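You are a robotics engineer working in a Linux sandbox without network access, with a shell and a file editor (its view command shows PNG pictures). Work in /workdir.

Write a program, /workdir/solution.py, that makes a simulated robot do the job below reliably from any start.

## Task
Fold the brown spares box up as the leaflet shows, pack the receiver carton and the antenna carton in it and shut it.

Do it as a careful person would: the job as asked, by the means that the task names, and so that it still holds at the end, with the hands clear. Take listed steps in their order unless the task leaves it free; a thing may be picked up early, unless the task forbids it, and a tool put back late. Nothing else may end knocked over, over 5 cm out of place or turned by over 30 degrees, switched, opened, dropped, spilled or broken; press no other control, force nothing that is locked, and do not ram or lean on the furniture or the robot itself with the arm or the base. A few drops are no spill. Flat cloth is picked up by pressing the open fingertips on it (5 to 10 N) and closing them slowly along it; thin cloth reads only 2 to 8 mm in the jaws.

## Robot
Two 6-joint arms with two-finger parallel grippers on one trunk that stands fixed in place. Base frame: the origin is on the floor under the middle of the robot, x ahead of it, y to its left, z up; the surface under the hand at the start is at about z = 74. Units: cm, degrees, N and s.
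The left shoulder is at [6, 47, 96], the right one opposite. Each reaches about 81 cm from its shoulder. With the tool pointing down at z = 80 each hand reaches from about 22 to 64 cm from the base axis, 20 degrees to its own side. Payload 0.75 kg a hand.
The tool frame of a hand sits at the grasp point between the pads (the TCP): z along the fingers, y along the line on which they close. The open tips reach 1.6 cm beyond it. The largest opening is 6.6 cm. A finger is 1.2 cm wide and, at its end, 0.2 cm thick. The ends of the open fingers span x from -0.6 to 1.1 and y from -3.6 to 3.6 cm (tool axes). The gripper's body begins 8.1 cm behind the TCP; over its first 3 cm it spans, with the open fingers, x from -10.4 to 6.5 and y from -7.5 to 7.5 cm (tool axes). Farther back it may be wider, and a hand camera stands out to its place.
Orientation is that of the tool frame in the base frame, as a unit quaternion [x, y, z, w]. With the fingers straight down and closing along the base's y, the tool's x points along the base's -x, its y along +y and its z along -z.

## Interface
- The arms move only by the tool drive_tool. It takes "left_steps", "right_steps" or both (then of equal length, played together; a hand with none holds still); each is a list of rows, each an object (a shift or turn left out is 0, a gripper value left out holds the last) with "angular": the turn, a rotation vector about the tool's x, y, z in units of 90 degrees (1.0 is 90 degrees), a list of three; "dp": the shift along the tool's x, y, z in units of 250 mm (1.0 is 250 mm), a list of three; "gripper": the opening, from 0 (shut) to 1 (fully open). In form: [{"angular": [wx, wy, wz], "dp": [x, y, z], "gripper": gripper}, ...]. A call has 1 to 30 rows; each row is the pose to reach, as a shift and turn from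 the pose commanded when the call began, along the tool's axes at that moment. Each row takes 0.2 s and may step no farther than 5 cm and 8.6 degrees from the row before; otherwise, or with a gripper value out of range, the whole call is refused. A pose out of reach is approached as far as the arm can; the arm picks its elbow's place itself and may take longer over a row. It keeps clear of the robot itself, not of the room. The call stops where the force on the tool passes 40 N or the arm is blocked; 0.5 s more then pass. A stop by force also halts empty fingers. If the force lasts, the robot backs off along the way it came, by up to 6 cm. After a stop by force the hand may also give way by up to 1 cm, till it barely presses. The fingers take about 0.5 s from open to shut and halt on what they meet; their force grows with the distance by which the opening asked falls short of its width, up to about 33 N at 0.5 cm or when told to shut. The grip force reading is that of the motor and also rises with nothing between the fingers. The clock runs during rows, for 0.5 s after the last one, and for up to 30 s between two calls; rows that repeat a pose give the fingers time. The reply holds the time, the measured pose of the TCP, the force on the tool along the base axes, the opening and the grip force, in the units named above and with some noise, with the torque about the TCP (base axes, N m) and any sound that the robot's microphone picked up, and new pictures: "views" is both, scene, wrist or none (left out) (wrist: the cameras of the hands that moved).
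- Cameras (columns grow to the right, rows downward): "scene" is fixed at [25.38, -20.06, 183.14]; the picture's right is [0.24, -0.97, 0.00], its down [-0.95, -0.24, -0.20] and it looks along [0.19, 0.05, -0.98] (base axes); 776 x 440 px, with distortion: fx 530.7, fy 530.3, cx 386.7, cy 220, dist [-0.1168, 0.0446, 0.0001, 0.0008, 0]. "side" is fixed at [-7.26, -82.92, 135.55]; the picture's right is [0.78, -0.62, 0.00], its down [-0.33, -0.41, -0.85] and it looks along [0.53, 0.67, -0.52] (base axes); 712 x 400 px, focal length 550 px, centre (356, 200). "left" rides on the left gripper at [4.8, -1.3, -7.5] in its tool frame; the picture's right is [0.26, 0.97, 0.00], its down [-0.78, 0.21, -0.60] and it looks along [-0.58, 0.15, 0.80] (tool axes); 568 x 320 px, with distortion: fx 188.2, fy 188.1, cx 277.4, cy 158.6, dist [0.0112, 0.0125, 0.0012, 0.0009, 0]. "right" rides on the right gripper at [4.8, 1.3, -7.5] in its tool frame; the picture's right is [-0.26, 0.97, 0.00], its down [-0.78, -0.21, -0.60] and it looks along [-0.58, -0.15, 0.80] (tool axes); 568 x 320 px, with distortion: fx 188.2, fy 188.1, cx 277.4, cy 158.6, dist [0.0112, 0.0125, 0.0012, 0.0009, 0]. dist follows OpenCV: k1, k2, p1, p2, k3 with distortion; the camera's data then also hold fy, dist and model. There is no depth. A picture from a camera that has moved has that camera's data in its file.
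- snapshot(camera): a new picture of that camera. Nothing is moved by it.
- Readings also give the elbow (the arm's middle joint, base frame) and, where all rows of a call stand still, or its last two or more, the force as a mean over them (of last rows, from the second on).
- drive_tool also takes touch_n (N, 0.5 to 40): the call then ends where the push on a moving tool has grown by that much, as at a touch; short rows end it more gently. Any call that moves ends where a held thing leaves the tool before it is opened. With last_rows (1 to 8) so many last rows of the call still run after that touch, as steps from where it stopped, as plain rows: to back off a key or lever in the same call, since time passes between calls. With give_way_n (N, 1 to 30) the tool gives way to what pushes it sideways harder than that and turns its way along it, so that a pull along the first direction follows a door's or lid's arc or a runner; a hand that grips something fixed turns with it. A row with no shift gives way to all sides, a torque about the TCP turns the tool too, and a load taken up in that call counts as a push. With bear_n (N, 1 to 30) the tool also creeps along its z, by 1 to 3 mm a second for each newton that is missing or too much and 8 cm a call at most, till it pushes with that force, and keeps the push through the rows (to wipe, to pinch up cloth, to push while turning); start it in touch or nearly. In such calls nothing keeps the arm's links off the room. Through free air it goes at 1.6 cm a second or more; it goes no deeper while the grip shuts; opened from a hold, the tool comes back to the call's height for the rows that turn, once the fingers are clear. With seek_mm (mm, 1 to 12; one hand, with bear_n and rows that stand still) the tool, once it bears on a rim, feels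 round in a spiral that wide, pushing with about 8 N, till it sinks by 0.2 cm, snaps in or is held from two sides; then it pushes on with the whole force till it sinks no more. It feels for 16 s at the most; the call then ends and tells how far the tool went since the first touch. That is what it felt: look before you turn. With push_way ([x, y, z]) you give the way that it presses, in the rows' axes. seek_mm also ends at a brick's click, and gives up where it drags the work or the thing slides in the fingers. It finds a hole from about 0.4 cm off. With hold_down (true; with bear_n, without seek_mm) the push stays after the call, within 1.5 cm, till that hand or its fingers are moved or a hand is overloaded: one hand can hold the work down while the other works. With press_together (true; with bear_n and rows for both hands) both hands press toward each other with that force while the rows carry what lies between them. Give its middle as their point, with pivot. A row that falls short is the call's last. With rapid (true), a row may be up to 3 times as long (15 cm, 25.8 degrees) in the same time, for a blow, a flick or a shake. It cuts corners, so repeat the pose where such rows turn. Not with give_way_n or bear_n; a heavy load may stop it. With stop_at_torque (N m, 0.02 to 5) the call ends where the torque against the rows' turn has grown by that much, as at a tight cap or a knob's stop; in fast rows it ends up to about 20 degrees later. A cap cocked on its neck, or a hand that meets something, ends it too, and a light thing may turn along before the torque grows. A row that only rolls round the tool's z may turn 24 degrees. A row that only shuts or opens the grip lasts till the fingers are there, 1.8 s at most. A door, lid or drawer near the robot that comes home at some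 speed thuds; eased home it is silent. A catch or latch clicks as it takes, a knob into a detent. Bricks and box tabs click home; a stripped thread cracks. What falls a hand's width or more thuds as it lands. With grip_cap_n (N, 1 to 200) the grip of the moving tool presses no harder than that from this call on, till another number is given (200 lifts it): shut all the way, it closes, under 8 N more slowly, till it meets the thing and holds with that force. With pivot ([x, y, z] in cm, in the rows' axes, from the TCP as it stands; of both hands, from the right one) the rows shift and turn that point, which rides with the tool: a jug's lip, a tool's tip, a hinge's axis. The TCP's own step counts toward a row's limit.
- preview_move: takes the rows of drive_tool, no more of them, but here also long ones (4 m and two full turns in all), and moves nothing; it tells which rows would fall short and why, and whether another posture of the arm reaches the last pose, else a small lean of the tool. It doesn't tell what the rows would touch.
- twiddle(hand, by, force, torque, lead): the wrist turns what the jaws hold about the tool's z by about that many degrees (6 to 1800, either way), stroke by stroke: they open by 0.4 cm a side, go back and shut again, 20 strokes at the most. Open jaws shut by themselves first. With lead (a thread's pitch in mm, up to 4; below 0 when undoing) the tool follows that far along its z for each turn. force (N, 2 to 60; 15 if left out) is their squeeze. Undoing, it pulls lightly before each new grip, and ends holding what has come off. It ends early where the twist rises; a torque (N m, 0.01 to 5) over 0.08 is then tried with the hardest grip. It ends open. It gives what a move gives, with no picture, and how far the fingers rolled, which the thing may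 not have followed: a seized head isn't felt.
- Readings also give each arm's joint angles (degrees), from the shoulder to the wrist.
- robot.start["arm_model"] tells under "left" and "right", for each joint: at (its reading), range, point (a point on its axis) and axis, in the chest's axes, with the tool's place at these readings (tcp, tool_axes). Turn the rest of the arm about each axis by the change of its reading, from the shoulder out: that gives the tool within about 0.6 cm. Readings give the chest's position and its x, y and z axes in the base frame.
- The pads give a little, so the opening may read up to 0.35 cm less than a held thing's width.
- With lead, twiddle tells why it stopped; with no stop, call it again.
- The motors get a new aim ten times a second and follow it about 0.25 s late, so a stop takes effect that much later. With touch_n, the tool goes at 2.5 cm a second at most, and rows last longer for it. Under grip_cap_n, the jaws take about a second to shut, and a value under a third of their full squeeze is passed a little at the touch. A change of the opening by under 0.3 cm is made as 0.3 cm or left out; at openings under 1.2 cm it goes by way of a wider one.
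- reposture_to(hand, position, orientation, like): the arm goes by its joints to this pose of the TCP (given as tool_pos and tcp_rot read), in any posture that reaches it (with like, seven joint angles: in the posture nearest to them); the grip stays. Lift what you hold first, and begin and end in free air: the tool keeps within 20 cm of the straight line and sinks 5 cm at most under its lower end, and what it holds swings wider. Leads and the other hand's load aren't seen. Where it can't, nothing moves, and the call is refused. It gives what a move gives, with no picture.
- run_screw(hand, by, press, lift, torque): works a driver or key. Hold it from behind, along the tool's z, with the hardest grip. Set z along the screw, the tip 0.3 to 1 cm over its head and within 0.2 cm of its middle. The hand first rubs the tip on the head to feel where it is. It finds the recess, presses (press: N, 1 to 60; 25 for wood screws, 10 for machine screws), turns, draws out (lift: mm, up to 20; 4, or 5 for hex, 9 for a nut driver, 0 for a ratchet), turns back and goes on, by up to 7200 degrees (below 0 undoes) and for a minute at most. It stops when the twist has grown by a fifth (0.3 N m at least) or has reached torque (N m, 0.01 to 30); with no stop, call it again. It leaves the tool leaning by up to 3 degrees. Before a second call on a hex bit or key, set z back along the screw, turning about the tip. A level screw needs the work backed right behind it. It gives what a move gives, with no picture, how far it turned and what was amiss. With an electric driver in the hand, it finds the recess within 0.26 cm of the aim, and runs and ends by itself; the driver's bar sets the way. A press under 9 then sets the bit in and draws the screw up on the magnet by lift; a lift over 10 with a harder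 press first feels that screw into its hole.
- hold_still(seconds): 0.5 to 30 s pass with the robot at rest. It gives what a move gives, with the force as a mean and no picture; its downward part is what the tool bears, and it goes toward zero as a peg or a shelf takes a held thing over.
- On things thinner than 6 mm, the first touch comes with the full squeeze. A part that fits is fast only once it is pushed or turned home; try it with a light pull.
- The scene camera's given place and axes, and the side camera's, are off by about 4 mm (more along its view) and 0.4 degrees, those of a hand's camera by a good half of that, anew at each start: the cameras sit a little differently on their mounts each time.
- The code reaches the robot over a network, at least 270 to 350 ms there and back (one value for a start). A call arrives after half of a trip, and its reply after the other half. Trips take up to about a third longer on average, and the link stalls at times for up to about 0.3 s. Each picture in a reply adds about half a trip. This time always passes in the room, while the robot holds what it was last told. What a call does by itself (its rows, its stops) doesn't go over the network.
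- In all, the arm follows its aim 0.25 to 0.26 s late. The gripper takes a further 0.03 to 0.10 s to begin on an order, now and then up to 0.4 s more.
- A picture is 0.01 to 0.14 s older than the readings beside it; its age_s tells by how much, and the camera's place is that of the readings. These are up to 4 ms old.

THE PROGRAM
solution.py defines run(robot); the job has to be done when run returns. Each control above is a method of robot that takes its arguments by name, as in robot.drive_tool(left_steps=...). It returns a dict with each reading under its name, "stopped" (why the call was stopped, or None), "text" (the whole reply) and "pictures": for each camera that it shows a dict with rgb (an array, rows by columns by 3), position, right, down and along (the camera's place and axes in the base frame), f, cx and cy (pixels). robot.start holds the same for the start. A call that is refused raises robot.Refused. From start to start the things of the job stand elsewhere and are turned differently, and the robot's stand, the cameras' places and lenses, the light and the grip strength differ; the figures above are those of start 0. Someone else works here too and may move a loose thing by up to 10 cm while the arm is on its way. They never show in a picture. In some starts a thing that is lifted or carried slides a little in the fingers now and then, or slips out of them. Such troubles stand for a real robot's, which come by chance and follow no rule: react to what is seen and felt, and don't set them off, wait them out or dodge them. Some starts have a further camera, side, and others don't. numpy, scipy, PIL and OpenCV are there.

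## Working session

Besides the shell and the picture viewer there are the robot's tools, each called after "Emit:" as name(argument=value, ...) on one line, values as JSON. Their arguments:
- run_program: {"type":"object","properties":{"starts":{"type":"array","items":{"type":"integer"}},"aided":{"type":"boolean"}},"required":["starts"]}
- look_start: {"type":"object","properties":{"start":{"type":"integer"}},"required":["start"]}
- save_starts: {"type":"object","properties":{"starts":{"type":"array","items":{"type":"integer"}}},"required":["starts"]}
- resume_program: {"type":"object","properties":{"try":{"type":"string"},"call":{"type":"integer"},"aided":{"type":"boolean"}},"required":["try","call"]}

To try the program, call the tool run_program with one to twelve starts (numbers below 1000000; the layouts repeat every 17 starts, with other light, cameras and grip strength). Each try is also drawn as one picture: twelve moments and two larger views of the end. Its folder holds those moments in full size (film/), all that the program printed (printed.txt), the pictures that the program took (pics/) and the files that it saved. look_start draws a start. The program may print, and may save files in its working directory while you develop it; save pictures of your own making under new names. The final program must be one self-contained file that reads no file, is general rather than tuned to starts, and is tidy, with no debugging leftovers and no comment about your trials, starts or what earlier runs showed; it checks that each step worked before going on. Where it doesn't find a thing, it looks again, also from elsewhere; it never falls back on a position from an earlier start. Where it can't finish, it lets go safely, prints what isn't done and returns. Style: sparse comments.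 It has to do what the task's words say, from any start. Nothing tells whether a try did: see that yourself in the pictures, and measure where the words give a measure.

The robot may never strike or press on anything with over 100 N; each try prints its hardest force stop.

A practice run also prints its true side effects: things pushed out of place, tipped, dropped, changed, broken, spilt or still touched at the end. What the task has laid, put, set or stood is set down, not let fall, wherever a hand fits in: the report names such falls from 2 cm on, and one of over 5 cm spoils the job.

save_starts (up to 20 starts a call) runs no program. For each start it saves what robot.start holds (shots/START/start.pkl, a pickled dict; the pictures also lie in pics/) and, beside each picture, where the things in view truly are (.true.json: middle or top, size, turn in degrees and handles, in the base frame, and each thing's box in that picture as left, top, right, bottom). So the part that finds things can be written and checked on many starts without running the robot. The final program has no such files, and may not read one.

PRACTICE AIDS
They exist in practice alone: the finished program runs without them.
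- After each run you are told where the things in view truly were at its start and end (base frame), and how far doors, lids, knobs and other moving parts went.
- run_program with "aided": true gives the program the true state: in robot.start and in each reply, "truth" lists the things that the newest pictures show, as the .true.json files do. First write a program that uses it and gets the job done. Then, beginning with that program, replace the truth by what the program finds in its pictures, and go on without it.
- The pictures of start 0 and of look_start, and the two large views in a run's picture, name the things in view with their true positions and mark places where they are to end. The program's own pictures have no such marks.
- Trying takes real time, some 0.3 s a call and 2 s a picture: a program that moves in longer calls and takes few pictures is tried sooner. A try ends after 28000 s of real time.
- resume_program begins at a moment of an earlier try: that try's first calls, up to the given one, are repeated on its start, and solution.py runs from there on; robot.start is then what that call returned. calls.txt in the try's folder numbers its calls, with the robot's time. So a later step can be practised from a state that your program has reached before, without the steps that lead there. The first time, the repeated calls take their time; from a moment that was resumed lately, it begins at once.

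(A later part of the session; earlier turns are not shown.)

```bash
cd /workdir && cat dev/job.py
```

```text
WORK_X, SIDES_Y, FRONT_Y, LID_Y = 38.5, -8, 1, 8
SPOTS = {'receiver': 53, 'antenna': 43}
LOW, HIGH = 2.6, 8.6
GRIP_X = -4
SEATS = {'receiver': 3.1, 'antenna': -2.8}
LID_STATES = [dict(back=a, lid=b, flap=57) for a in (0, 15, 30, 45) for b in (0, 15, 30)]
LID_STATES += [dict(back=a, lid=b, flap=c) for a in (83, 89) for b in range(50, 95, 4) for c in (0, 18, 35, 50, 62) if c <= 9 * (90 - b)]
LID_STATES += [dict(back=89, lid=b, flap=92) for b in range(74, 95, 4)]
def nearest_yaw(yaw, to): return (yaw - to + 90) % 180 - 90 + to
def spring_back(angle): return 0.64 * angle - 8.8
def front_point(a, b, c, d=4.4):
    """A point on the outer face of the inner wall, d from its crease, with the three front creases at a, b and c."""
    P = np.array([0, -8.7, CARD / 2])
    for r, t in ((5.68, a), (0.72, a + b), (d, a + b + c), (CARD / 2, a + b + c - 90)): P += r * np.array([0, -cd(t), sd(t)])
    return P
def lid_point(a, b=0, d=16.34, c=0, r=0):
    """A point on the outer face of the lid (d along it) or its flap (r), with the back, lid and flap creases at a, b and c."""
    P = np.array([0, 8.65, CARD / 2])
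    for length, t in ((5.71, a), (d, a + b), (r, a + b + c), (CARD / 2, a + b + c - 90)): P += length * np.array([0, cd(t), sd(t)])
    return P
def guesses(crease):
    pairs = [dict(back=a, lid=b) for a in range(0, 91, 15) for b in range(0, 91, 15)]
    return [{crease: a} for a in range(0, 91, 10)] + pairs * (crease == 'lid')
class Job:
    def __init__(s, robot):
        s.B = Bot(robot); s.eyes = Eyes(s.B); s.L, s.R = Hand(s, 'left'), Hand(s, 'right')
        s.box = s.edge = s.sight = s.carried = None; s.cartons = {}; s.tries = 0
    @property
    def inner_x(s): return max(34, s.edge + 10)
    def park(s): s.L.park(); s.R.park()
    def survey(s):
        """Pictures of the table: first the scene camera's, then the hands' from above."""
        s.park(); yield s.eyes.take('scene')
        for H, y in (s.L, 20), (s.R, -20):
            H.travel(np.array([30, y, 105.]), DOWN); view = s.eyes.take(H.h); H.park(); yield view
    def locate(s):
        """Finds the box near its last place, else anywhere, else with the hands' cameras."""
        searches = [(s.box, 13, 14)] * bool(s.box) + [(Blank(50, -10, 180, s.box and s.box.fold), 35, 180)]; best = 0.3, None
        for view in s.survey():
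            s.edge = s.edge or table_edge(view); s.sight = Sight(view, s.edge)
            for search in searches:
                box, score = s.sight.find(*search); score *= 1 if view.cam == 'scene' else 0.4
                if score > best[0]: best = score, box
                if score > 0.45: break
            s.score = best[0] #D
            if best[1]: return best[1]
        raise Stopped('the box is not in sight')
    def look(s, *creases):
        """Finds the box, and checks these creases against the picture."""
        box = s.locate()
        for _ in range(3):
            s.box = box
            for k in creases: box = likeliest([s.sight], box, guesses(k), 15)
            if box is s.box: break
            box = s.sight.find(box, 2, 2)[0]
        s.B.log[-1][2]['box'] = vars(s.box.folded({})); tell(s, f'look {s.score:.2f} ' + ' '.join(f'{nick(k)}:{s.box.fold.get(k, 0):.0f}' for k in creases if len(creases) < 5)) #D
    def confirm(s):
        """Before the first touch: is the box still where it was seen?"""
        if any(force.any() for _, _, force in s.B.aim.values()): return
        sight = Sight(s.eyes.take('scene'), s.edge)
        dbg(f'  [{len(s.B.log) - 1}] confirm {sight.find(s.box, 12, 6)[1]:.2f} {sight.shifted(s.box, 0.75)[0]:.2f}') #D
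        if sight.find(s.box, 12, 6)[1] > sight.shifted(s.box, 0.75)[0] + 0.12: raise Stopped('the box was moved')
    def angle(s, k): return s.box.fold.get(k, 0)
    def expect(s, creases, angle):
        """Looks whether the creases have come to rest at about this angle."""
        s.box.fold.update(dict.fromkeys(creases, angle)); s.look(*creases)
        if min(map(s.angle, creases)) < 45: raise Stopped('the card did not stay folded')
    def recover(s):
        if s.carried: s.put_back()
        for H in s.R, s.L, s.R:
            with suppress(Stopped): H.let_go(); H.park()
        s.park()
    def calibrate(s, every):
        before = s.box; views = []
        poses = [(jaw, x, y, *tilt) for jaw, x, y in ((TO_FRONT, 0, 10), (AHEAD, 4, 12), (TO_LID, 0, 4)) for tilt in ((-22, 0, 10), (22, -22, 15), (0, 25, 12))]
        for H in (s.R, s.L):
            for jaw, x, y, ax, ay, z in poses[::every]:
                for shift in range(0, 33, 2):
                    p, R, o = H.at((x, y - 12 * (H is s.L), z), lean(ax, ay - 15 * (H is s.L), jaw), grip=OPEN)
                    p[:2] += shift * unit(SH[H.h][:2] + [20, 0] - p[:2]); p[0] = max(p[0], 31)
                    if s.B.reaches(H.h, p, R):
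                        H.travel(p, R, o, z=90); views.append(s.eyes.take(H.h)); break
            H.park()
        s.look()
        if np.linalg.norm(s.box.c - before.c) > 0.5 or abs(s.box.yaw - before.yaw) > 1.5: raise Stopped('the box was moved')
        view = s.eyes.take('scene'); s.box = s.eyes.calibrate([view] + views, s.box); s.edge = table_edge(view)
        dbg('  edge', s.edge, 'dense', s.box.local(Sight(view, s.edge).find(s.box, 2, 2)[0].c)) #D
        tell(s, 'calibrated') #D
    def find_carton(s, name):
        sure = 0.7 if name == 'receiver' else 0.55; found = []
        for view in s.survey():
            c, score = search_carton(view, name); found.append((score, len(found), c))
            dbg(f'[{len(s.B.log) - 1}] {view.cam} {name} {c.x:.1f} {c.y:.1f} {c.yaw} {score:.2f}') #D
            if score > sure: break
        score, _, c = max(found)
        if score < sure - 0.2: raise Stopped(f'the {name} carton is not in sight')
        s.cartons[name] = c
    def in_box(s, c): return s.angle('front') > 45 and np.abs(s.box.local(c.c)).max() < 8
    def approach(s, name):
        """Brings the left hand over a carton that it can grip; gives the carton's place."""
        R = lean(0, 0); grippable = lambda c: s.L.on(c).reaches((0, 0, 0.6), R)
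        for _ in range(6):
            if name not in s.cartons: s.find_carton(name)
            c = s.cartons.pop(name); boxed = s.in_box(c); x, y, _ = c.c - SH['left']
            c.yaw = nearest_yaw(c.yaw, 180 + np.degrees(np.arctan2(y, x)))
            if not grippable(c):
                goals = [Blank(*(c.c + far * unit([34, 30, TABLE] - c.c))[:2], c.yaw) for far in range(2, 14)]
                s.drag(c, next((b for a, b in zip(goals, goals[1:]) if grippable(a)), goals[-1]).c); continue
            if boxed and np.linalg.norm(c.c - s.box.c) > 3.6:
                s.R.hold((0, 11.5, CARD), lean(0, 25)); s.drag(c, s.box.c); continue
            s.L.travel(*s.L.on(c).at((3.5, 0, 9), R, grip=CARTONS[name][1] + 1.4)); view = s.eyes.take('left')
            seen, score = search_carton(view, name, c)
            t = true_state(s.B.last)[2].get(name + ' carton'); dbg(f'[{len(s.B.log) - 1}] hover {name} {seen.x:.1f} {seen.y:.1f} {seen.yaw} {score:.2f}', t and (t['centre'], t['yaw'] % 180)) #D
            if score < (0.25 if boxed else 0.42): continue
            seen.yaw = nearest_yaw(seen.yaw, c.yaw)
            if np.linalg.norm(seen.c - c.c) > 2 or abs(seen.yaw - c.yaw) > 20: s.cartons[name] = seen
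            elif not boxed and (other := neighbour(view, name, seen)): s.drag(seen, seen.c + 3 * unit(seen.c - other.c))
            else: return seen
        raise Stopped(f'the {name} carton does not stay put')
    def fetch(s, name):
        """Takes a carton by its long sides with the left hand and lifts it clear."""
        c = s.approach(name); H = s.L.on(c); R = lean(0, 0); floor = CARD * s.in_box(c)
        H.go(H.at((0, 0, 7), R), H.at((0, 0, 3.2), R), v=2, hold=1, free=True)
        H.go(H.at((0, 0, 2.4), R), v=0.7, hold=2, free=True)
        H.go(H.at((0, 0, floor + 0.45), R), v=0.7, hold=2)
        if H.tip()[2] > floor + 1.2: raise Stopped(f'a finger came down on the {name} carton')
        H.go(H.at((0, 0, floor + 0.45), R, grip=0), hold=5, grip_cap_n=15)
        peek(s, H.h, f'gripped {H.w} {H.squeeze} {H.tip()}') #D
        s.carried = name; s.carry(c, HIGH if floor else LOW)
        return c
    def carry(s, place, height):
        """Moves the held carton level to above this place, and checks that it is still held."""
        H = s.L.on(place); name = s.carried
        try:
            H.go(H.at((0, 0, height), lean(0, 0)), v=2.5 if height > 2 else 1, hold=2, carry=True, free=True)
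        finally:
            if abs(H.w - CARTONS[name][1]) > 0.6: s.carried = None
        if not s.carried: raise Stopped(f'the {name} carton is not in the jaws')
    def drag(s, c, goal):
        """Slides a carton that can't be gripped where it lies."""
        H = s.L.on(Blank(c.x, c.y, 180)); way = H.thing.local(goal); ori = lambda a: rot(np.cross(Z, way), a) @ lean(0, 0)
        tilt = next((a for a in range(0, 50, 5) if all(H.reaches((0, 0, z), ori(a)) for z in (THICK, 9))), 50)
        H.hold((0, 0, THICK), ori(tilt), 0, 5)
        H.go(H.at(H.tip() + way, ori(max(tilt - 15, 0)), F=-5 * Z), v=1, hold=2, free=True); H.lift()
    def set_down(s, place, floor):
        H = s.L.on(place); R = lean(0, 0); P = np.array([0, 0, floor + 0.45]); name = s.carried
        s.carry(place, floor + 1.25); s.carried = None
        H.go(H.at(P - 0.15 * Z, R), v=0.4, hold=1)
        peek(s, H.h, f'down {H.w} {H.squeeze} {H.tip()}') #D
        H.go(H.at(P, R, grip=CARTONS[name][1] + 0.7), hold=3)
        H.go(H.at(P + 2 * Z, R), v=0.7, grip_cap_n=200); H.go(H.at(P + 9 * Z, R), v=2, hold=1, free=True)
        s.cartons[name] = place
    def put_back(s):
        """Carries the held carton to its spot beside the work."""
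        x, y, z = s.B.pose('left')[0]; spot = Blank(max(30, s.edge + 8.5), SPOTS[s.carried], 180)
        height = HIGH if z > TABLE + 6 or s.in_box(Blank(x, y, 0)) else LOW
        for place in Blank(x, y, 180), Blank(spot.x, y, 180), spot: s.carry(place, height)
        s.set_down(spot, 0)
    def put_aside(s, name):
        s.fetch(name); s.put_back()
    def slide(s, x, y):
        """Draws the box over the table under the right hand; the left one helps out where the right one can't reach it."""
        for _ in range(4):
            way = s.box.local([x, y, TABLE])
            if np.linalg.norm(way) < 1.2: break
            holds = [(s.R, (0, 3, CARD), lean(0, 10)), (s.L, (0, -1.5, CARD), lean(0, -10)), (s.R, (0, 3, CARD) + 4 * unit(way), lean(0, 10))]
            H, P, R = next((hold for hold in holds if hold[0].reaches(*hold[1:], 0)), holds[-1])
            H.hold(P, R, 1.5, 8)
            P = H.tip(); s.box.x, s.box.y = x, (y if H is s.R else max(y, 0))
            for _ in range(2): H.go(H.at(P, R, F=-8 * Z), v=1.2, hold=2, free=True)
            s.look()
    def place_box(s, x, y):
        s.slide(x, y)
        for _ in range(3):
            if abs(s.box.yaw % 360 - 180) < 6: break
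            s.square(); s.slide(x, y)
    def lay_out(s):
        s.look(); s.place_box(s.inner_x, SIDES_Y)
    def square(s):
        """Turns the box square under two fingers."""
        b = s.box; inward = lambda y: (-np.clip(28 - b.W(0, y, 0)[0], 0, 6), y, CARD)
        if s.angle('front') > 45: grips = [(s.L, (0, -1.5, CARD), lean(0, -10), 5), (s.R, inward(22), lean(0, 10), 10)]
        else: grips = [(s.L, inward(-17), lean(0, -15), 6), (s.R, inward(11.5), lean(0, 10), 9)]
        for H, P, R, force in grips: H.hold(P, R, 1.5, force)
        steps = [Blank(b.x, b.y, a) for a in np.linspace(b.yaw % 360, 180, 8)]
        ways = {H.h: [H.on(b).at(H.tip(), R, F=-force * Z, n=2) for b in steps] for H, P, R, force in grips}
        s.B.go(**ways, hold=2, free=True)
        for _ in range(2): s.B.go(**{h: way[-1:] for h, way in ways.items()}, hold=1, free=True)
        s.box = steps[-1].folded(b.fold); s.look()
    def pinch(s, H, edge, out, jaws, span, top=42):
        """Starts a crease: grips the panel between its edge and the card beyond the crease, and rolls it up."""
        out = np.array([*out, 0.]); axis = np.cross(out, Z); w = min(span + 0.9, OPEN)
        start = np.array([*edge, CARD]) - (w - 0.3) * out; N = -19 * Z - 4 * out
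        level = -np.degrees(0.33 / w) - 0.5 * s.tries; ori = lambda a: rot(axis, level + a) @ lean(0, 0, jaw)
        for jaw in jaws:
            if all(H.reaches(start + 3 * out, ori(a), 0) for a in (0, top)): break
        k = np.sign(np.dot(out[:2], jaw))
        H.travel(*H.at(start + 7 * Z, ori(0), -k, grip=w))
        peek(s, H.h, f'hover {jaw}') #D
        H.land(start, ori(0), -k, 19); P = H.tip(-k)
        T = [] #D
        for _ in range(6):
            T.append(H.torque @ axis) #D
            if H.torque @ axis < -0.3: break
            level += 0.6; H.go(H.at(P, ori(0), -k, F=-19 * Z), hold=1); P[2] = H.tip(-k)[2]
        H.go(H.at(P, ori(0), -k, w - 0.35, grip=w - 1.05, F=N), hold=4, grip_cap_n=11)
        log = [P - start, H.w, H.squeeze]; dbg('  torque', np.array(T)) #D
        for a in np.arange(6, top + 1, 6):
            P[2] = H.tip(-k)[2]
            H.go(H.at(P, ori(a), -k, H.w, grip=w - 1.4 if a == 30 else None, F=N), w=3, hold=1, grip_cap_n=11 if a < 24 else 8)
            log.append((H.w, H.squeeze)) #D
            if H.squeeze < 1.5: break
        peek(s, H.h, f'rolled {H.tip(-k) - start} {log}') #D
        P = H.tip(-k)
        H.go(H.at(P, ori(a), -k, F=-3 * Z, n=3), H.at(P + 0.6 * Z, ori(a), -k, grip=OPEN, n=2), hold=1)
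        H.go(H.at(P + 3 * Z - out, ori(a - 10), -k), H.at(P + 7 * Z, ori(0), -k), v=1.5, grip_cap_n=200)
        if a < 36: raise Stopped('the card slipped out of the pinch')
    def side(s, u):
        s.place_box(s.inner_x if u < 0 else WORK_X, SIDES_Y)
        if s.angle(('side', u)) < 25:
            s.pinch(s.R, (13.85 * u, 4), (u, 0), [TO_FRONT, TO_LID], 5.7); s.box.fold['side', u] = 19; s.look()
        H = s.R; k = -u; R = lean(0, 15, TO_LID); y = 3
        s.L.hold((0, -6, CARD), lean(0, -35, TO_FRONT), force=18)
        def way(a):
            r = 5.7 if a < 90 else 4.4; drop = 1.3 * (a < 90)
            return (u * (8.15 + r * cd(a) + .15 * sd(a)), y, 0.15 + r * sd(a) - .15 * cd(a) - drop)
        H.travel(*H.at((u * 14.6, y, 7), R, k, grip=OPEN))
        H.go(H.at((u * 14.6, y, 0.6), R, k), v=1.5, hold=2, free=True)
        H.go(H.at(way(17), R, k, F=-5 * u * X), v=.5, hold=2)
        H.go(*[H.at(way(a), R, k, F=-5 * u * X) for a in (30, 45, 60)], v=.6, hold=1)
        H.go(H.at(way(80), R, k), H.at(way(90), R, k), H.at(way(105), R, k), v=1, hold=1, free=True)
        peek(s, H.h, f'mid {H.tip(k) - way(105)}') #D
        H.go(H.at(way(120), R, k), v=1, hold=1, free=True)
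        for _ in range(3): H.go(H.at(way(134), R, k), hold=2, free=True)
        s.B.call('hold_still', seconds=3)
        peek(s, H.h, f'over {H.tip(k) - way(134)}') #D
        H.go(*[H.at(way(a), R, k) for a in (120, 105, 90)], H.at((u * 10.7, y, 4.8), R, k), H.at((u * 10.7, y, 8), R, k), v=1.5)
        s.expect([('side', u)], 74)
< truncated lines 239-264 >
...], v=.8, hold=1, free=True)
        peek(s, H.h, 'up') #D
        H.go(*[H.at(way(*a), R, k) for a in ((65, 3, 18), (45, 0, 14), (30, 0, 14))], v=1.5, hold=1, free=True)
        s.R.lift(8); s.box.fold.update(front=39, inner=16)
        peek(s, H.h, 'rest') #D
    def front(s):
        H = s.L; R = lean(0, -42); way = lambda *angles, **more: H.at(front_point(*angles, 2.8) + GRIP_X * X, R, -1, **more)
        if s.angle('inner') > 45: raise Stopped('the inner wall is bent out of shape')
        s.raise_front(); s.brace()
        H.go(way(30, 0, 14, grip=0), way(42, 0, 14), way(55, 3, 18), way(62, 4, 20, grip=6, n=8), way(75, 6, 24, w=6), way(89, 9, 28, w=6), v=.8, hold=1, free=True)
        peek(s, H.h, 'up') #D
        H.go(way(90, 25, 36, n=6), hold=1)
        s.box.fold.update(front=40, top=25, inner=90); s.roll()
        if not s.B.heard('click'): s.seat_tabs()
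        s.R.lift(6); s.R.park()
        for w in (2, 3, 5): H.go(H.at((GRIP_X, -9.4 + w / 2, 1.5), lean(0, 0), grip=w, n=2), hold=1)
        peek(s, H.h, f'open {H.w} {H.tip()} {H.squeeze}') #D
        H.lift(8)
        if not s.B.heard('click'): raise Stopped('the tabs did not click')
        s.box.fold.update({('side', u): 89 for u in (1, -1)}, front=90, top=88, inner=92)
        s.box.fold.update({('ear', u, -1): 90 for u in (1, -1)}); s.expect(['front'], 90)
    def brace(s):
        """Holds both sides upright by drawing the back ears together under the right hand's fingers."""
        H = s.R; R = lean(0, 60, TO_FRONT); at = lambda z, **more: H.at((0, 4.2, z), R, **more)
        stroke = (5.6, 6.6, 3), (5.2, 6.6, 6), (4.9, 5.8, 7), (4.6, 5.0, 8), (4.3, 4.2, 10), (4.2, 3.5, 12), (4.1, 2.9, 13), (4.0, 2.5, 14)
        H.travel(*at(11, grip=OPEN)); H.go(at(7.5), v=0.7, hold=2, free=True)
        peek(s, H.h, f'above {H.tip()}') #D
        H.go(*[at(z, grip=w, F=-f * Z, n=n) for z, w, f in stroke for n in (3, 2)], hold=1)
        peek(s, H.h, f'braced {H.tip()} {H.w} {H.squeeze}') #D
    def straddle(s, b, c, d, tilt, **more):
        """The left hand's pose with one fingertip on the inner wall and the other outside the upright front wall."""
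        P = front_point(89.5, b, c, d)
        return s.L.at(P + GRIP_X * X, lean(0, -tilt), -1, grip=min((P[1] + 9.0) / cd(tilt), 6), **more)
    def roll(s):
        """Rolls the inner wall over the ears and squeezes it to the front wall."""
        H = s.L
        for pose in (50, 40, 2.8, 40), (72, 42, 2.8, 25), (85, 45, 3.4, 10), (88, 48, 4.4, 3), (88, 55, 5, 0):
            H.go(s.straddle(*pose, n=6), hold=1)
        peek(s, H.h, f'rolled {H.tip(-1) - front_point(89.5, *pose[:3])} {H.w} {H.squeeze}') #D
        for w in (3.6, 2.9, 2.2, 1.5, 0.9, 0, 0):
            H.go(H.at((GRIP_X, -8.85 + max(w, 1) / 2, 2), lean(0, 0), grip=w, n=2), hold=2)
        peek(s, H.h, f'shut {H.w} {H.tip()} {H.squeeze}') #D
        s.box = s.box.moved((H.tip()[1] + 8.35) * Y)
    def seat_tabs(s):
        """While the left hand keeps the wall shut and strokes it downward, the right hand presses on its top till the tabs click."""
        L, H = s.L, s.R.on(s.box); R = lean(36, 18, TO_FRONT); P = np.array([4.8, -8.1, 6.3])
        H.lift(5); H.travel(*H.at(P + Z - 8 * R[:, 2], R, grip=0)); H.land(P, R, force=8); P, Q = H.tip(), L.tip()
        peek(s, H.h, f'landed {P} {Q}') #D
        for force in 18, 24, 28, 28:
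            L.go(L.at(Q, lean(0, 0), grip=0, w=1), hold=3, grip_cap_n=8)
            s.B.go(left=[L.at(Q - 0.5 * Z, lean(0, 0), F=-12 * Z)], right=[H.at(P, R, F=-force * Z)], hold=6)
            peek(s, H.h, f'pressed {H.tip()} {s.B.last["right_wrist_force"]} {L.tip()} {s.B.last["left_wrist_force"]} {L.squeeze}') #D
            if s.B.heard('click'): break
            L.go(L.at(L.tip(), lean(0, 0), grip=0, w=1), hold=3, grip_cap_n=200); Q = L.tip()
            peek(s, L.h, f'squeezed {L.w} {L.squeeze}') #D
        H.lift(1); H.back_off(8)
    def steady(s, force=10): s.L.hold((0, -7.3, 6.0), lean(0, -50), 0, force)
    def square_ears(s):
        s.steady()
        for u in (1, -1): s.ear(s.R, u, 1, 55, 162)
        s.expect([('ear', u, 1) for u in (1, -1)], 89)
    def start_flap(s):
        s.place_box(s.inner_x, LID_Y)
        s.pinch(s.R, (0, 35.6), (0, 1), [AHEAD], 4.9); s.box.fold['flap'] = 21; s.look()
    def back(s):
        if s.tries: s.place_box(s.inner_x, LID_Y); s.square_ears()
        if s.tries > 1: s.start_flap()
        H = s.R; R = lean(0, 50); k = 1; way = lid_point; before = s.box.c; s.steady(12)
        H.travel(*H.at((0, 37, 7), R, k, grip=0)); H.go(H.at((0, 37, 0.7), R, k), v=1.5, hold=2, free=True)
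        H.go(H.at((0, 34, 0.7), R, k), *[H.at(way(a, 3, c=22, r=3), R, k) for a in (8, 16, 24, 32)], v=1.2, hold=1, free=True)
        H.go(*[H.at(way(a, 3, c=22, r=3), R, k) for a in range(40, 97, 8)], v=2, hold=1, free=True)
        seen = likeliest([Sight(s.eyes.take('scene'), s.edge)], s.box, [dict(back=88, lid=12), dict(back=14, lid=80), dict(back=0, lid=0)])
        tell(s, f"up {seen.fold.get('back')}") #D
        H.go(*[H.at(way(a, 3, c=22, r=3), R, k) for a in range(88, 23, -8)], v=2.5, hold=1, free=True)
        P = H.tip(k); H.go(H.at(P + 5 * Y, R, k), H.at(P + 5 * Y + 12 * Z, R, k))
        R = lean(0, 0); inside = lambda a: way(a, 0, 8) + 0.3 * Z
        H.go(H.at(inside(45) + 14 * Z, R), H.at(inside(45) + 4 * Z, R), *[H.at(inside(a), R) for a in (45, 30, 15, 6)], v=2, hold=1, free=True)
        H.land(inside(0), R, force=6); H.lift(12); s.look()
        if np.linalg.norm(s.box.c - before) > 3: raise Stopped('the tray slid away')
        if seen.fold.get('back') != 88: raise Stopped('the back wall did not rise')
    def over(s, hinge, out, jaw, top, tilt, span=4.9):
        H = s.R; out = np.array([*out, 0.]); k = np.sign(np.dot(out[:2], jaw)); R = lean(0, tilt, jaw); hinge = np.array([*hinge, 0.15])
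        def way(a):
            r = span if a < 90 else span - 1.1
            return hinge + (r * cd(a) + .15 * sd(a)) * out + (r * sd(a) - .15 * cd(a) - 1.1 * (a < 90) + 0.3 * (a < 20)) * Z
        P = hinge + (span + 0.8) * out
        H.travel(*H.at(P + 7 * Z, R, k, grip=OPEN))
        H.go(H.at(P + 0.45 * Z, R, k), v=1.5, hold=2, free=True)
        H.go(H.at(way(17), R, k, F=-5 * out), v=.5, hold=2)
        H.go(*[H.at(way(a), R, k, F=-5 * out) for a in (30, 45, 60)], v=.6, hold=1)
        H.go(*[H.at(way(a), R, k) for a in np.arange(80, top - 4, 12)], v=1, hold=1, free=True)
        for _ in range(2): H.go(H.at(way(top), R, k), hold=2, free=True)
        peek(s, H.h, f'over {H.tip(k) - way(top)}') #D
        H.go(*[H.at(way(a), R, k) for a in np.arange(top - 15, spring_back(top) - 16, -15)], v=1.5)
        H.go(H.at(H.tip(k) + 0.7 * out, R, k), H.at(H.tip(k) + 0.7 * out + 5 * Z, R, k), v=1.5)
    def hold_lid(s): s.L.hold((0, 16.5, CARD), lean(0, -31, TO_FRONT), force=18)
    def wing(s, u):
        s.place_box(s.inner_x if u < 0 else WORK_X, LID_Y)
        if s.angle(('wing', u)) < 25:
            s.pinch(s.R, (12.6 * u, 24), (u, 0), [TO_FRONT, TO_LID][::-u], 4.9); s.box.fold['wing', u] = 20; s.look()
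        s.hold_lid(); s.over((7.7 * u, 24), (u, 0), TO_LID, 160, 15); s.expect([('wing', u)], 91)
    def flap(s):
        if s.angle('flap') < 10 and s.tries > 1: s.start_flap()
        s.hold_lid(); s.over((0, 30.7), (0, 1), AHEAD, 107, 0)
        s.R.go(s.R.at((0, 40, 9), lean(0, 0)), hold=2)
        close = Sight(s.eyes.take('right'), s.edge); s.box.fold['flap'] = 55; s.look()
        fits = [(close.misfit(s.box.moved(d * Y).folded({'flap': a})), a) for a in (0, 20, 45, 50, 55) for d in (-0.4, 0, 0.4)]
        s.box.fold['flap'] = min(fits)[1]
        tell(s, f"flap {s.angle('flap')} {np.int32(np.min(np.reshape(fits, (5, 3, 2))[..., 0], 1) - min(fits)[0])}") #D
        if s.angle('flap') < 40: raise Stopped('the flap did not stay folded')
    def pack(s, name):
        at = lambda y: s.box.moved(y * Y); seat = SEATS[name]
        if not s.in_box(s.fetch(name)):
            s.carry(at(-16), LOW); s.confirm(); s.carry(at(-16), HIGH)
        s.carry(at(seat), HIGH); s.set_down(at(seat), CARD); s.look()
        c, score = search_carton(s.sight.view, name, s.box, 8); del s.cartons[name]
        t = true_state(s.B.last)[2].get(name + ' carton'); dbg('  carton', s.box.local(c.c), c.yaw, score, t and (s.box.local(t['centre']), t['yaw'] - s.box.yaw, t['tilt'])) #D
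        if score < 0.25 or np.linalg.norm(c.c - at(seat).c) > 2: raise Stopped(f'the {name} carton is not in its place')
    def rear(s):
        """Lifts the lid by its flap till the back wall stands, and lets it down to where it now rests."""
        H = s.R; R = lean(0, 50); way = lambda t: H.at(lid_point(min(t, 90), max(t - 90, 3), c=62, r=2), R, 1)
        H.travel(*H.at((0, 36, 7), R, 1, grip=0)); H.go(H.at((0, 35, 1.5), R, 1), v=1.5, hold=2, free=True)
        H.go(*map(way, range(0, 33, 8)), v=1.2, hold=1, free=True)
        H.go(*map(way, range(40, 105, 8)), v=2, hold=2, free=True)
        peek(s, 'scene', 'up') #D
        H.go(*map(way, range(96, 19, -8)), v=2, hold=1, free=True)
        peek(s, 'scene', 'rest') #D
    def take_lid(s):
        """Raises the lid from behind, and cups its crease: one fingertip on the lid, the other behind the back wall."""
        H = s.R; way = lambda a, b, d, tilt=55, **more: H.at(lid_point(a, b, d), lean(0, tilt), 1, **more)
        if s.angle('back') > 60:
            H.travel(*s.cup(28, [0, 3, 2])); H.go(s.cup(28, [0, 2, 0]), s.cup(28), v=.4, hold=2, free=True)
            return
        s.steady()
        if s.angle('back') + s.angle('lid') < 35: s.rear()
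        else: H.travel(*way(22, 0, 19, grip=0))
        H.go(way(16, 0, 18), way(16, 0, 13), v=2, hold=1, free=True)
        H.go(*[way(a, a / 6, 12.5) for a in range(20, 91, 10)], v=2, hold=1, free=True)
        peek(s, 'scene', 'up') #D
        H.go(way(90, 28, 10, 45), way(90, 32, 5.2, 35), v=1.5, hold=1, free=True)
        peek(s, 'scene', 'bent') #D
        H.go(s.cup(50), s.cup(40), s.cup(28), v=.4, hold=2, free=True)
        s.L.lift(1); s.L.go(s.L.at((0, -13.5, 7.8), lean(0, -45)), v=1.5); s.L.go(s.horn(-15, 8.6), hold=2, free=True)
    def cup(s, gap, shift=0, **more):
        """The right hand's pose that holds the back wall upright and the lid open by so many degrees."""
        P = lid_point(89, 91 - gap, 5.2)
        return s.R.at(P + shift, lean(0, 35), 1, grip=min((8.95 - P[1]) / cd(35), OPEN), **more)
    def horn(s, y, z, **more):
        """The left hand's pose in which the back of one finger stands upright, like a shoehorn."""
        return s.L.at((0, y, z), lean(0, -24), -1, grip=3.6, **more)
    def watch_lid(s):
        """Measures the box's place together with the angles of its lid and flap; tells whether the flap is inside."""
        sight = Sight(s.eyes.take('scene'), s.edge)
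        boxes = [Blank(*sight.shifted(b, 2)[1:], b.fold) for b in map(s.box.folded, LID_STATES)]
        fits = [sight.misfit(b) + 15 * (b.fold['flap'] > 90) for b in boxes]
        s.box = sight.find(boxes[np.argmin(fits)], 2, 2)[0]
        s.B.log[-1][2]['box'] = vars(s.box.folded({})); tell(s, f"watch {s.angle('back')} {s.angle('lid')} {s.angle('flap')} in by {min(fits[:-6]) - min(fits[-6:]):.0f}") #D
        return s.angle('flap') > 90
    def tuck(s):
        """One left finger bends the flap's edge in behind the front wall, and the right hand presses the lid down past it."""
        L, R, horn = s.L, s.R, s.horn
        R.go(s.cup(24), v=.3, hold=2, free=True)
        if s.watch_lid(): return True
        if s.angle('back') < 60: raise Stopped('the lid slipped off the finger')
        s.B.go(left=[horn(-12, 9.2)], right=[s.cup(24)], v=1, hold=2, free=True)
        L.go(horn(-10.9, 9.2), horn(-9.9, 8.4), horn(-8.7, 7.8), horn(-6.3, 7.5, F=2 * Y), v=.5, hold=2)
        peek(s, 'scene', f'horn {L.tip(-1)}') #D
        for force in range(6, 19, 3):
            s.B.go(left=[horn(-6.9, 6.8)], right=[s.cup(22, F=-force * Z)], v=.15, df=1, hold=2)
            peek(s, 'scene', f'in {force} {L.tip(-1)} {R.tip(1)}') #D
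            if R.tip(1)[2] < 7.15: break
        L.go(horn(-9.5, 7.3), v=.5); L.go(horn(-17, 8.6), v=2)
        return s.watch_lid()
    def shut(s):
        L, R = s.L, s.R; T = lean(0, -15)
        if not (s.tries and s.watch_lid()):
            if s.angle('back') > 60: L.travel(*s.horn(-17, 8.6))
            s.take_lid()
            if not any(s.tuck() for _ in range(3)): raise Stopped('the flap did not go in')
        L.travel(*L.at((0, -14, 14), T, grip=0)); L.go(L.at((0, -6, 11), T), hold=1, free=True)
        L.go(L.at((0, -6.3, 6.0), T, F=-2 * Z), v=.3, hold=3)
        peek(s, 'scene', f'shut {L.tip()}') #D
        if R.tip()[2] < 12: R.lift(1.5); R.go(R.at(R.tip() + [0, 3, 4], lean(0, 35), grip=OPEN))
        R.park(); L.lift(5); L.park(); s.B.call('hold_still', seconds=3)
        if not s.watch_lid() or s.angle('lid') < 85: raise Stopped('the lid sprang open')
    def steps(s):
        return [('find the blank', s.look), ('learn the arms\' errors', s.calibrate, 2),
                ('put the receiver carton aside', s.put_aside, 'receiver'), ('put the antenna carton aside', s.put_aside, 'antenna'),
                ('lay the blank square', s.lay_out), ('learn the arms\' errors', s.calibrate, 1),
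                ('fold the far side up', s.side, -1), ('fold the near side up', s.side, 1), ('start the inner wall', s.start_inner),
                ('fold the back ears in', s.ears, 1), ('fold the front ears in', s.ears, -1), ('roll the front wall over', s.front),
                ('square the back ears', s.square_ears), ('start the flap', s.start_flap),
                ('fold the back wall up', s.back), ('fold the far wing in', s.wing, -1), ('fold the near wing in', s.wing, 1), ('fold the flap in', s.flap),
                ('pack the receiver carton', s.pack, 'receiver'), ('pack the antenna carton', s.pack, 'antenna'), ('shut the lid', s.shut)]
    def attempt(s, what, step, *args):
        for s.tries in range(4):
            try:
                if s.tries:
                    s.recover(); s.look(*[k for k in PANELS if k not in ('base', 'top', 'flap')])
                    dbg('  believed', {nick(k): a for k, a in s.box.fold.items()}) #D
                step(*args)
                return True
            except Stopped as why:
                print(f'Trouble ({what}): {why}')
                dbg(f'!! [{len(s.B.log) - 1}] {why}'); peek(s, 'scene') #D
        return False
def run(robot):
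    job = Job(robot); steps = job.steps()
    first = unstash(job) #D
    for i, step in enumerate(steps):
        if i < first: continue #D
        stash(job, i); dbg(f'== [{len(job.B.log) - 1}] {step[0]}'); job.B.save() #D
        if not job.attempt(*step):
            print('Not done:', ', '.join(what for what, *_ in steps[i:]))
            try: job.recover()
            except Stopped as why: print('The hands could not be parked:', why)
            break
        if i == LAST: break #D
    job.B.save() #D
```

```bash
cd /workdir && sed -n 236,268p dev/job.py && cat dev/base.py dev/bot.py dev/hand.py
```

```text
        peek(s, H.h, f'over {H.tip(k) - way(134)}') #D
        H.go(*[H.at(way(a), R, k) for a in (120, 105, 90)], H.at((u * 10.7, y, 4.8), R, k), H.at((u * 10.7, y, 8), R, k), v=1.5)
        s.expect([('side', u)], 74)
    def start_inner(s):
        s.place_box(WORK_X - 0.5, FRONT_Y)
        s.pinch(s.L, (0, -20.6), (0, -1), [AHEAD], 5.7); s.box.fold['inner'] = 15; s.look()
    def ear(s, H, u, v, start, top):
        side = 89 if start else 74; R = lean(-u * max(0, (top - 150) + (side - 85)), 40 * v, (v, 0))
        def way(a, off=0.45, t=0.9):
            r = np.interp(a, [90, 148], [5.2, 4.6])
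            e = r * cd(a) + off * sd(a); n = r * sd(a) - off * cd(a)
            return np.array([u * (8.15 + t * cd(side) - n * sd(side)), v * (8.35 + e), max(1.1, 0.15 + t * sd(side) + n * cd(side))])
        P = way(start, 2.6 if start else 3.3 + 0.3 * u); first = lean(-12 * u, 40 * v, (v, 0))
        H.travel(*H.at(P - 7 * first[:, 2], first, grip=0)); H.go(H.at(P, first), v=1.5, hold=1, free=True)
        H.go(*[H.at(way(a), R if a else first) for a in range(start, top - 10, 15)], v=1, hold=1, free=True)
        H.go(H.at(way(top), R), hold=3, free=True)
        peek(s, H.h, f'ear {H.tip() - way(top)}') #D
        H.go(*[H.at(way(a), R) for a in (145, 130, 115, 100, 85, 70)], H.at(way(70) + 6 * Z, R), v=1.5)
    def ears(s, v):
        if v > 0: H = s.R; s.L.hold((0, -4, CARD), lean(0, -35))
        else: H = s.L; s.R.hold((0, 11.5, CARD), lean(0, 25))
        for u in (1, -1):
            if s.angle(('ear', u, v)) < 60: s.ear(H, u, v, 0, 146)
        s.expect([('ear', u, v) for u in (1, -1)], 79)
    def raise_front(s):
        H = s.L; k = -1; way = lambda *angles: front_point(*angles) + 3 * X; R = lean(0, -50)
        s.R.hold((0, 3, CARD), lean(0, 25, TO_LID), 0, 12)
        H.travel(*H.at((3, -22, 7), R, k, grip=0)); H.go(H.at((3, -22, 0.7), R, k), v=1.5, hold=2, free=True)
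        H.go(H.at((3, -19.3, 0.7), R, k), *[H.at(way(*a), R, k) for a in ((15, 3, 20), (30, 4, 22), (45, 5, 23), (65, 6, 24), (82, 6, 24))], v=.8, hold=1, free=True)
        peek(s, H.h, 'up') #D
        H.go(*[H.at(way(*a), R, k) for a in ((65, 3, 18), (45, 0, 14), (30, 0, 14))], v=1.5, hold=1, free=True)
        s.R.lift(8); s.box.fold.update(front=39, inner=16)
        peek(s, H.h, 'rest') #D
import numpy as np, pickle, glob, re
from contextlib import suppress
from scipy.spatial.transform import Rotation as Rot, Slerp
np.set_printoptions(precision=2, suppress=True, linewidth=170)
SH = {'left': np.array([6., 47, 96]), 'right': np.array([6., -47, 96])}
def unit(v):
    v = np.asarray(v, float); return v / np.linalg.norm(v)
def rz(a): return Rot.from_euler('z', a, degrees=True).as_matrix()
def rot(ax, a): return Rot.from_rotvec(unit(ax) * np.radians(a)).as_matrix()
def frame(z, y):
    z = unit(z); y = unit(np.asarray(y, float) - np.dot(y, z) * z)
    return np.column_stack([np.cross(y, z), y, z])
DOWN = frame([0, 0, -1], [0, 1, 0])
def turn(v): return Rot.from_rotvec(np.radians(v)).as_matrix()
def rvec(R): return np.degrees(Rot.from_matrix(R).as_rotvec())
X, Y, Z = np.eye(3)
def sd(a): return np.sin(np.radians(a))
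def cd(a): return np.cos(np.radians(a))
def td(a): return np.tan(np.radians(a))
PLAY = np.array([.2, .52, .46, .25, .12, .2])
STIFF = np.array([73, 250, 220, 75, 95, 16.])
DECK_X, DECK_Z = 18, 83.3
BODY = np.array([(x, u * y, z) for x, y, z in ((6.3, 2.5, -7), (3, 7.5, -8), (-3.5, 7.5, -8), (-11.8, 2.2, -9)) for u in (1, -1)])
class Stopped(Exception): pass
def toward(p0, R0, p, R):
    """As much of the way to the second pose as one row may go."""
    swing = rvec(R0.T @ R); part = 1 / max(1, np.linalg.norm(p - p0) / 4.95, np.linalg.norm(swing) / 8.5)
    return p0 + part * (p - p0), R0 @ turn(part * swing)
class Bot:
    """Moves the arms in true coordinates: joint errors, play and give are allowed for."""
    def __init__(s, robot):
        s.robot = robot; s.last = dict(robot.start); s.log = []; s.sounds = []
        s.dq = {h: np.zeros(9) for h in SH}
        s.side = {h: np.zeros(6) for h in SH}
        s.cmd, s.aim = {}, {}
        for h in SH: s.settle(h)
        s.keep('start', {}, robot.start)
    def keep(s, name, args, r):
        d = {k: v for k, v in r.items() if k != 'pictures'}
        d['cams'] = {c: {k: v for k, v in p.items() if k != 'rgb'} for c, p in (r.get('pictures') or {}).items()}
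        s.log.append((name, args, d, dict(s.cmd), dict(s.aim), dict(s.dq)))
    def save(s): pickle.dump(s.log, open('log.pkl', 'wb'))
    def read(s, h):
        return np.array(s.last[h + '_tool_pos'], float), Rot.from_quat(s.last[h + '_tcp_rot']).as_matrix()
    def pose(s, h): return true_pose(h, ik(h, *s.read(h)), s.dq[h])
    def joints(s, h, p, R): return ik(h, p - s.dq[h][6:], R) - s.dq[h][:6]
    def reaches(s, h, p, R, spare=1.0):
        q = s.joints(h, p, R); p, R = fk(h, q); body = p + BODY @ R.T
        clear = np.all((body[:, 0] > DECK_X + 0.8) | (body[:, 2] > DECK_Z + 0.8))
        return clear and np.linalg.norm(p - L3 * R[:, 2] - SH[h]) < 58.5 - spare and np.all((q > LIM[:, 0] + 4) & (q < LIM[:, 1] - 4))
    def settle(s, h): s.cmd[h] = s.read(h); s.aim[h] = s.pose(h) + (np.zeros(3),)
    def correct(s, h, dq):
        s.aim[h] = true_pose(h, s.joints(h, *s.aim[h][:2]), dq) + s.aim[h][2:]; s.dq[h] = dq
    def call(s, name, **kw):
        try: r = getattr(s.robot, name)(**kw)
        except s.robot.Refused as why:
            for h in SH: s.settle(h)
            raise Stopped(why)
        s.last.update(r)
        s.sounds.append(r.get('heard') or '')
        s.keep(name, kw, r)
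        return r
    def heard(s, word): return any(word in str(sound) for sound in s.sounds)
    def dense(s, h, way, v, w, df):
        p0, R0, F0 = s.aim[h]; out = []
        for p, R, *more in way:
            o = more[0] if more else {}
            p = np.asarray(p, float); rv = rvec(R0.T @ R); F = np.asarray(o.get('F', (0, 0, 0)), float)
            n = o.get('n') or max(1, int(np.ceil(max(np.linalg.norm(p - p0) / o.get('v', v), np.linalg.norm(rv) / w, np.linalg.norm(F - F0) / df))))
            for i in range(1, n + 1):
                out.append((p0 + (p - p0) * i / n, R0 @ Rot.from_rotvec(np.radians(rv) * i / n).as_matrix(), F0 + (F - F0) * i / n, o.get('g')))
            p0, R0, F0 = p, R, F
        return out
    def order(s, h, p, R, F):
        p0, R0, F0 = s.aim[h]; q0 = s.joints(h, p0, R0); q = s.joints(h, p, R); J = jac(h, q)[:3]
        dq = q - q0; dt = J.T @ (F - F0)
        s.side[h] = np.clip(s.side[h] + dq / 0.15 + np.degrees(dt / STIFF) / 0.3 * (np.abs(dq) < 0.1), -1, 1)
        s.aim[h] = (p, R, F)
        return fk(h, q + PLAY * s.side[h] + np.degrees(J.T @ F / STIFF))
    def send(s, ways, **options):
        """Plays these rows in one call; gives the reply, and per hand the state after each row."""
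        states = {h: [] for h in ways}
        for h, way in ways.items():
            p0, R0 = s.cmd[h]; rows = options[h + '_steps'] = []
            for p, R, F, grip in way:
                p, R = s.cmd[h] = toward(*s.cmd[h], *s.order(h, p, R, F))
                rows.append({'dp': (R0.T @ (p - p0) / 25).tolist(), 'angular': (rvec(R0.T @ R) / 90).tolist()})
                if grip is not None: rows[-1]['gripper'] = float(grip)
                states[h].append((s.cmd[h], s.aim[h], s.side[h]))
        return s.call('drive_tool', **options), states
    def resync(s, h, part):
        """Takes this part of the gap between aim and reading to be an error in the pose that is thought commanded."""
        s.cmd[h] = fk(h, ik(h, *s.cmd[h]) + part * (ik(h, *s.read(h)) - s.joints(h, *s.aim[h][:2])))
    def go(s, v=3.0, w=6.0, df=4.0, hold=0, left=None, right=None, free=False, carry=False, **options):
        ways = {h: s.dense(h, way, v, w, df) for h, way in (('left', left), ('right', right)) if way}
        total = max(map(len, ways.values())) + hold; done = 0
        for way in ways.values(): way += [way[-1]] * (total - len(way))
        while done < total:
            r, states = s.send({h: way[done:done + 24] for h, way in ways.items()}, **options)
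            odd = [l for l in r['text'].split('\n') if re.search('reach|sound|heard|click|thud', l)] #D
            if odd: dbg(f'  [{len(s.log) - 1}] NOTE', [l[:150] for l in odd]) #D
            short = re.findall(r'(left|right) hand out of reach.*?row (\d+)', r['text']); played = 24
            if r['stopped']:
                for h in ways: s.settle(h)
                if carry or 'left the tool' not in r['stopped']: raise Stopped(r['stopped'])
                played = int(re.search(r'row (\d+)', r['stopped'] + ' row 24')[1])
                dbg('  left the tool') #D
            elif short:
                played = int(short[0][1])
                for h in ways: s.cmd[h], s.aim[h], s.side[h] = states[h][played - 1]
                for h, _ in short:
                    s.resync(h, 1)
                    if np.linalg.norm(s.pose(h)[0] - s.aim[h][0]) > 5:
                        s.settle(h); raise Stopped(f'the way of the {h} arm is barred')
            done += played
        for h in ways:
            if free and not short: s.resync(h, 0.8)
OPEN = 6.6
AHEAD, TO_FRONT, TO_LID = (0, -1), (1, 0), (-1, 0)
def lean(ax, ay, jaw=AHEAD): return frame([-td(ax), -td(ay), -1], [jaw[0], jaw[1], 0])
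class Hand:
    """One hand, with places given for a fingertip (k: -1 or 1, 0 between them) in the frame of the box or another thing."""
    def __init__(s, job, h, thing=None): s.job, s.B, s.h, s.thing = job, job.B, h, thing
    def on(s, thing): return Hand(s.job, s.h, thing)
    @property
    def w(s): return s.B.last[s.h + '_grip_width']
    @property
    def squeeze(s): return s.B.last[s.h + '_grasp_force']
    @property
    def torque(s): return s.job.box.R.T @ s.B.last[s.h + '_ft_torque']
    def tip(s, k=0):
        p, R = s.B.pose(s.h)
        return (s.thing or s.job.box).local(p + R @ [0.4, k * s.w / 2, 1.6])
    def at(s, P, R, k=0, w=None, grip=None, F=(0, 0, 0), **o):
        box = s.thing or s.job.box; R = box.R @ R
        if grip is not None: o['g'] = grip / OPEN
        if w is None: w = s.w if grip is None else grip
        return box.W(*P) - R @ [0.4, k * w / 2, 1.6], R, {**o, 'F': box.R @ np.array(F, float)}
    def reaches(s, P, R, spare=1.0): return s.B.reaches(s.h, *s.at(P, R)[:2], spare)
    def go(s, *way, **kw): return s.B.go(**{s.h: list(way)}, **kw)
    def travel(s, p, R, o={}, z=88):
        p0, R0, _ = s.B.aim[s.h]; up = lambda p: np.append(p[:2], max(p[2], z))
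        qa, qb = ik(s.h, up(p0), R0), ik(s.h, up(p), R)
        n = int(max(np.linalg.norm(up(p) - up(p0)) / 3.5, np.abs(qb - qa).max() / 6.5)) + 1
        way = [(up(a), b, {'v': 4.4}) for a, b in (fk(s.h, q) for q in np.linspace(qa, qb, n + 1))]
        s.go((up(p0), R0), *way[:-1], (up(p), R, o), (p, R), w=7.5, hold=2, free=True)
    def land(s, P, R, k=0, force=2):
        if s.thing is None: s.job.confirm()
        s.go(s.at(np.add(P, 1.0 * Z), R, k), v=1, hold=2, free=True)
        s.go(s.at(np.add(P, 0.6 * Z), R, k), v=.2, hold=2, free=True)
        s.go(s.at(np.add(P, -0.3 * Z), R, k), v=.4, hold=1)
        s.B.aim[s.h] = s.B.pose(s.h) + (-3 * Z,)
        s.go(*[s.at(s.tip(k), R, k, F=-f * Z) for f in (3, force)], hold=1)
    def hold(s, P, R, w=1.5, force=15):
        s.travel(*s.at(np.add(P, 8 * Z), R, grip=w)); s.land(P, R, force=force)
    def lift(s, dz=2):
        p, R = s.B.pose(s.h); s.go((p, R), (p + dz * Z, s.B.aim[s.h][1]), v=1)
    def back_off(s, far):
        p, R = s.B.aim[s.h][:2]; s.go((p - far * R[:, 2], R), v=1.5, grip_cap_n=200)
    def let_go(s):
        p, R = s.B.pose(s.h)
        if p[2] > 98: return
        s.go((p, R, {'g': 1} if s.w > 0.4 else {}), hold=4)
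        s.lift(2); s.back_off(6)
    def park(s):
        home = np.array([28, 42 if s.h == 'left' else -46, 102.])
        if np.linalg.norm(s.B.aim[s.h][0] - home) < 1: return
        if s.B.aim[s.h][2].any(): s.lift()
        s.travel(home, DOWN)
```

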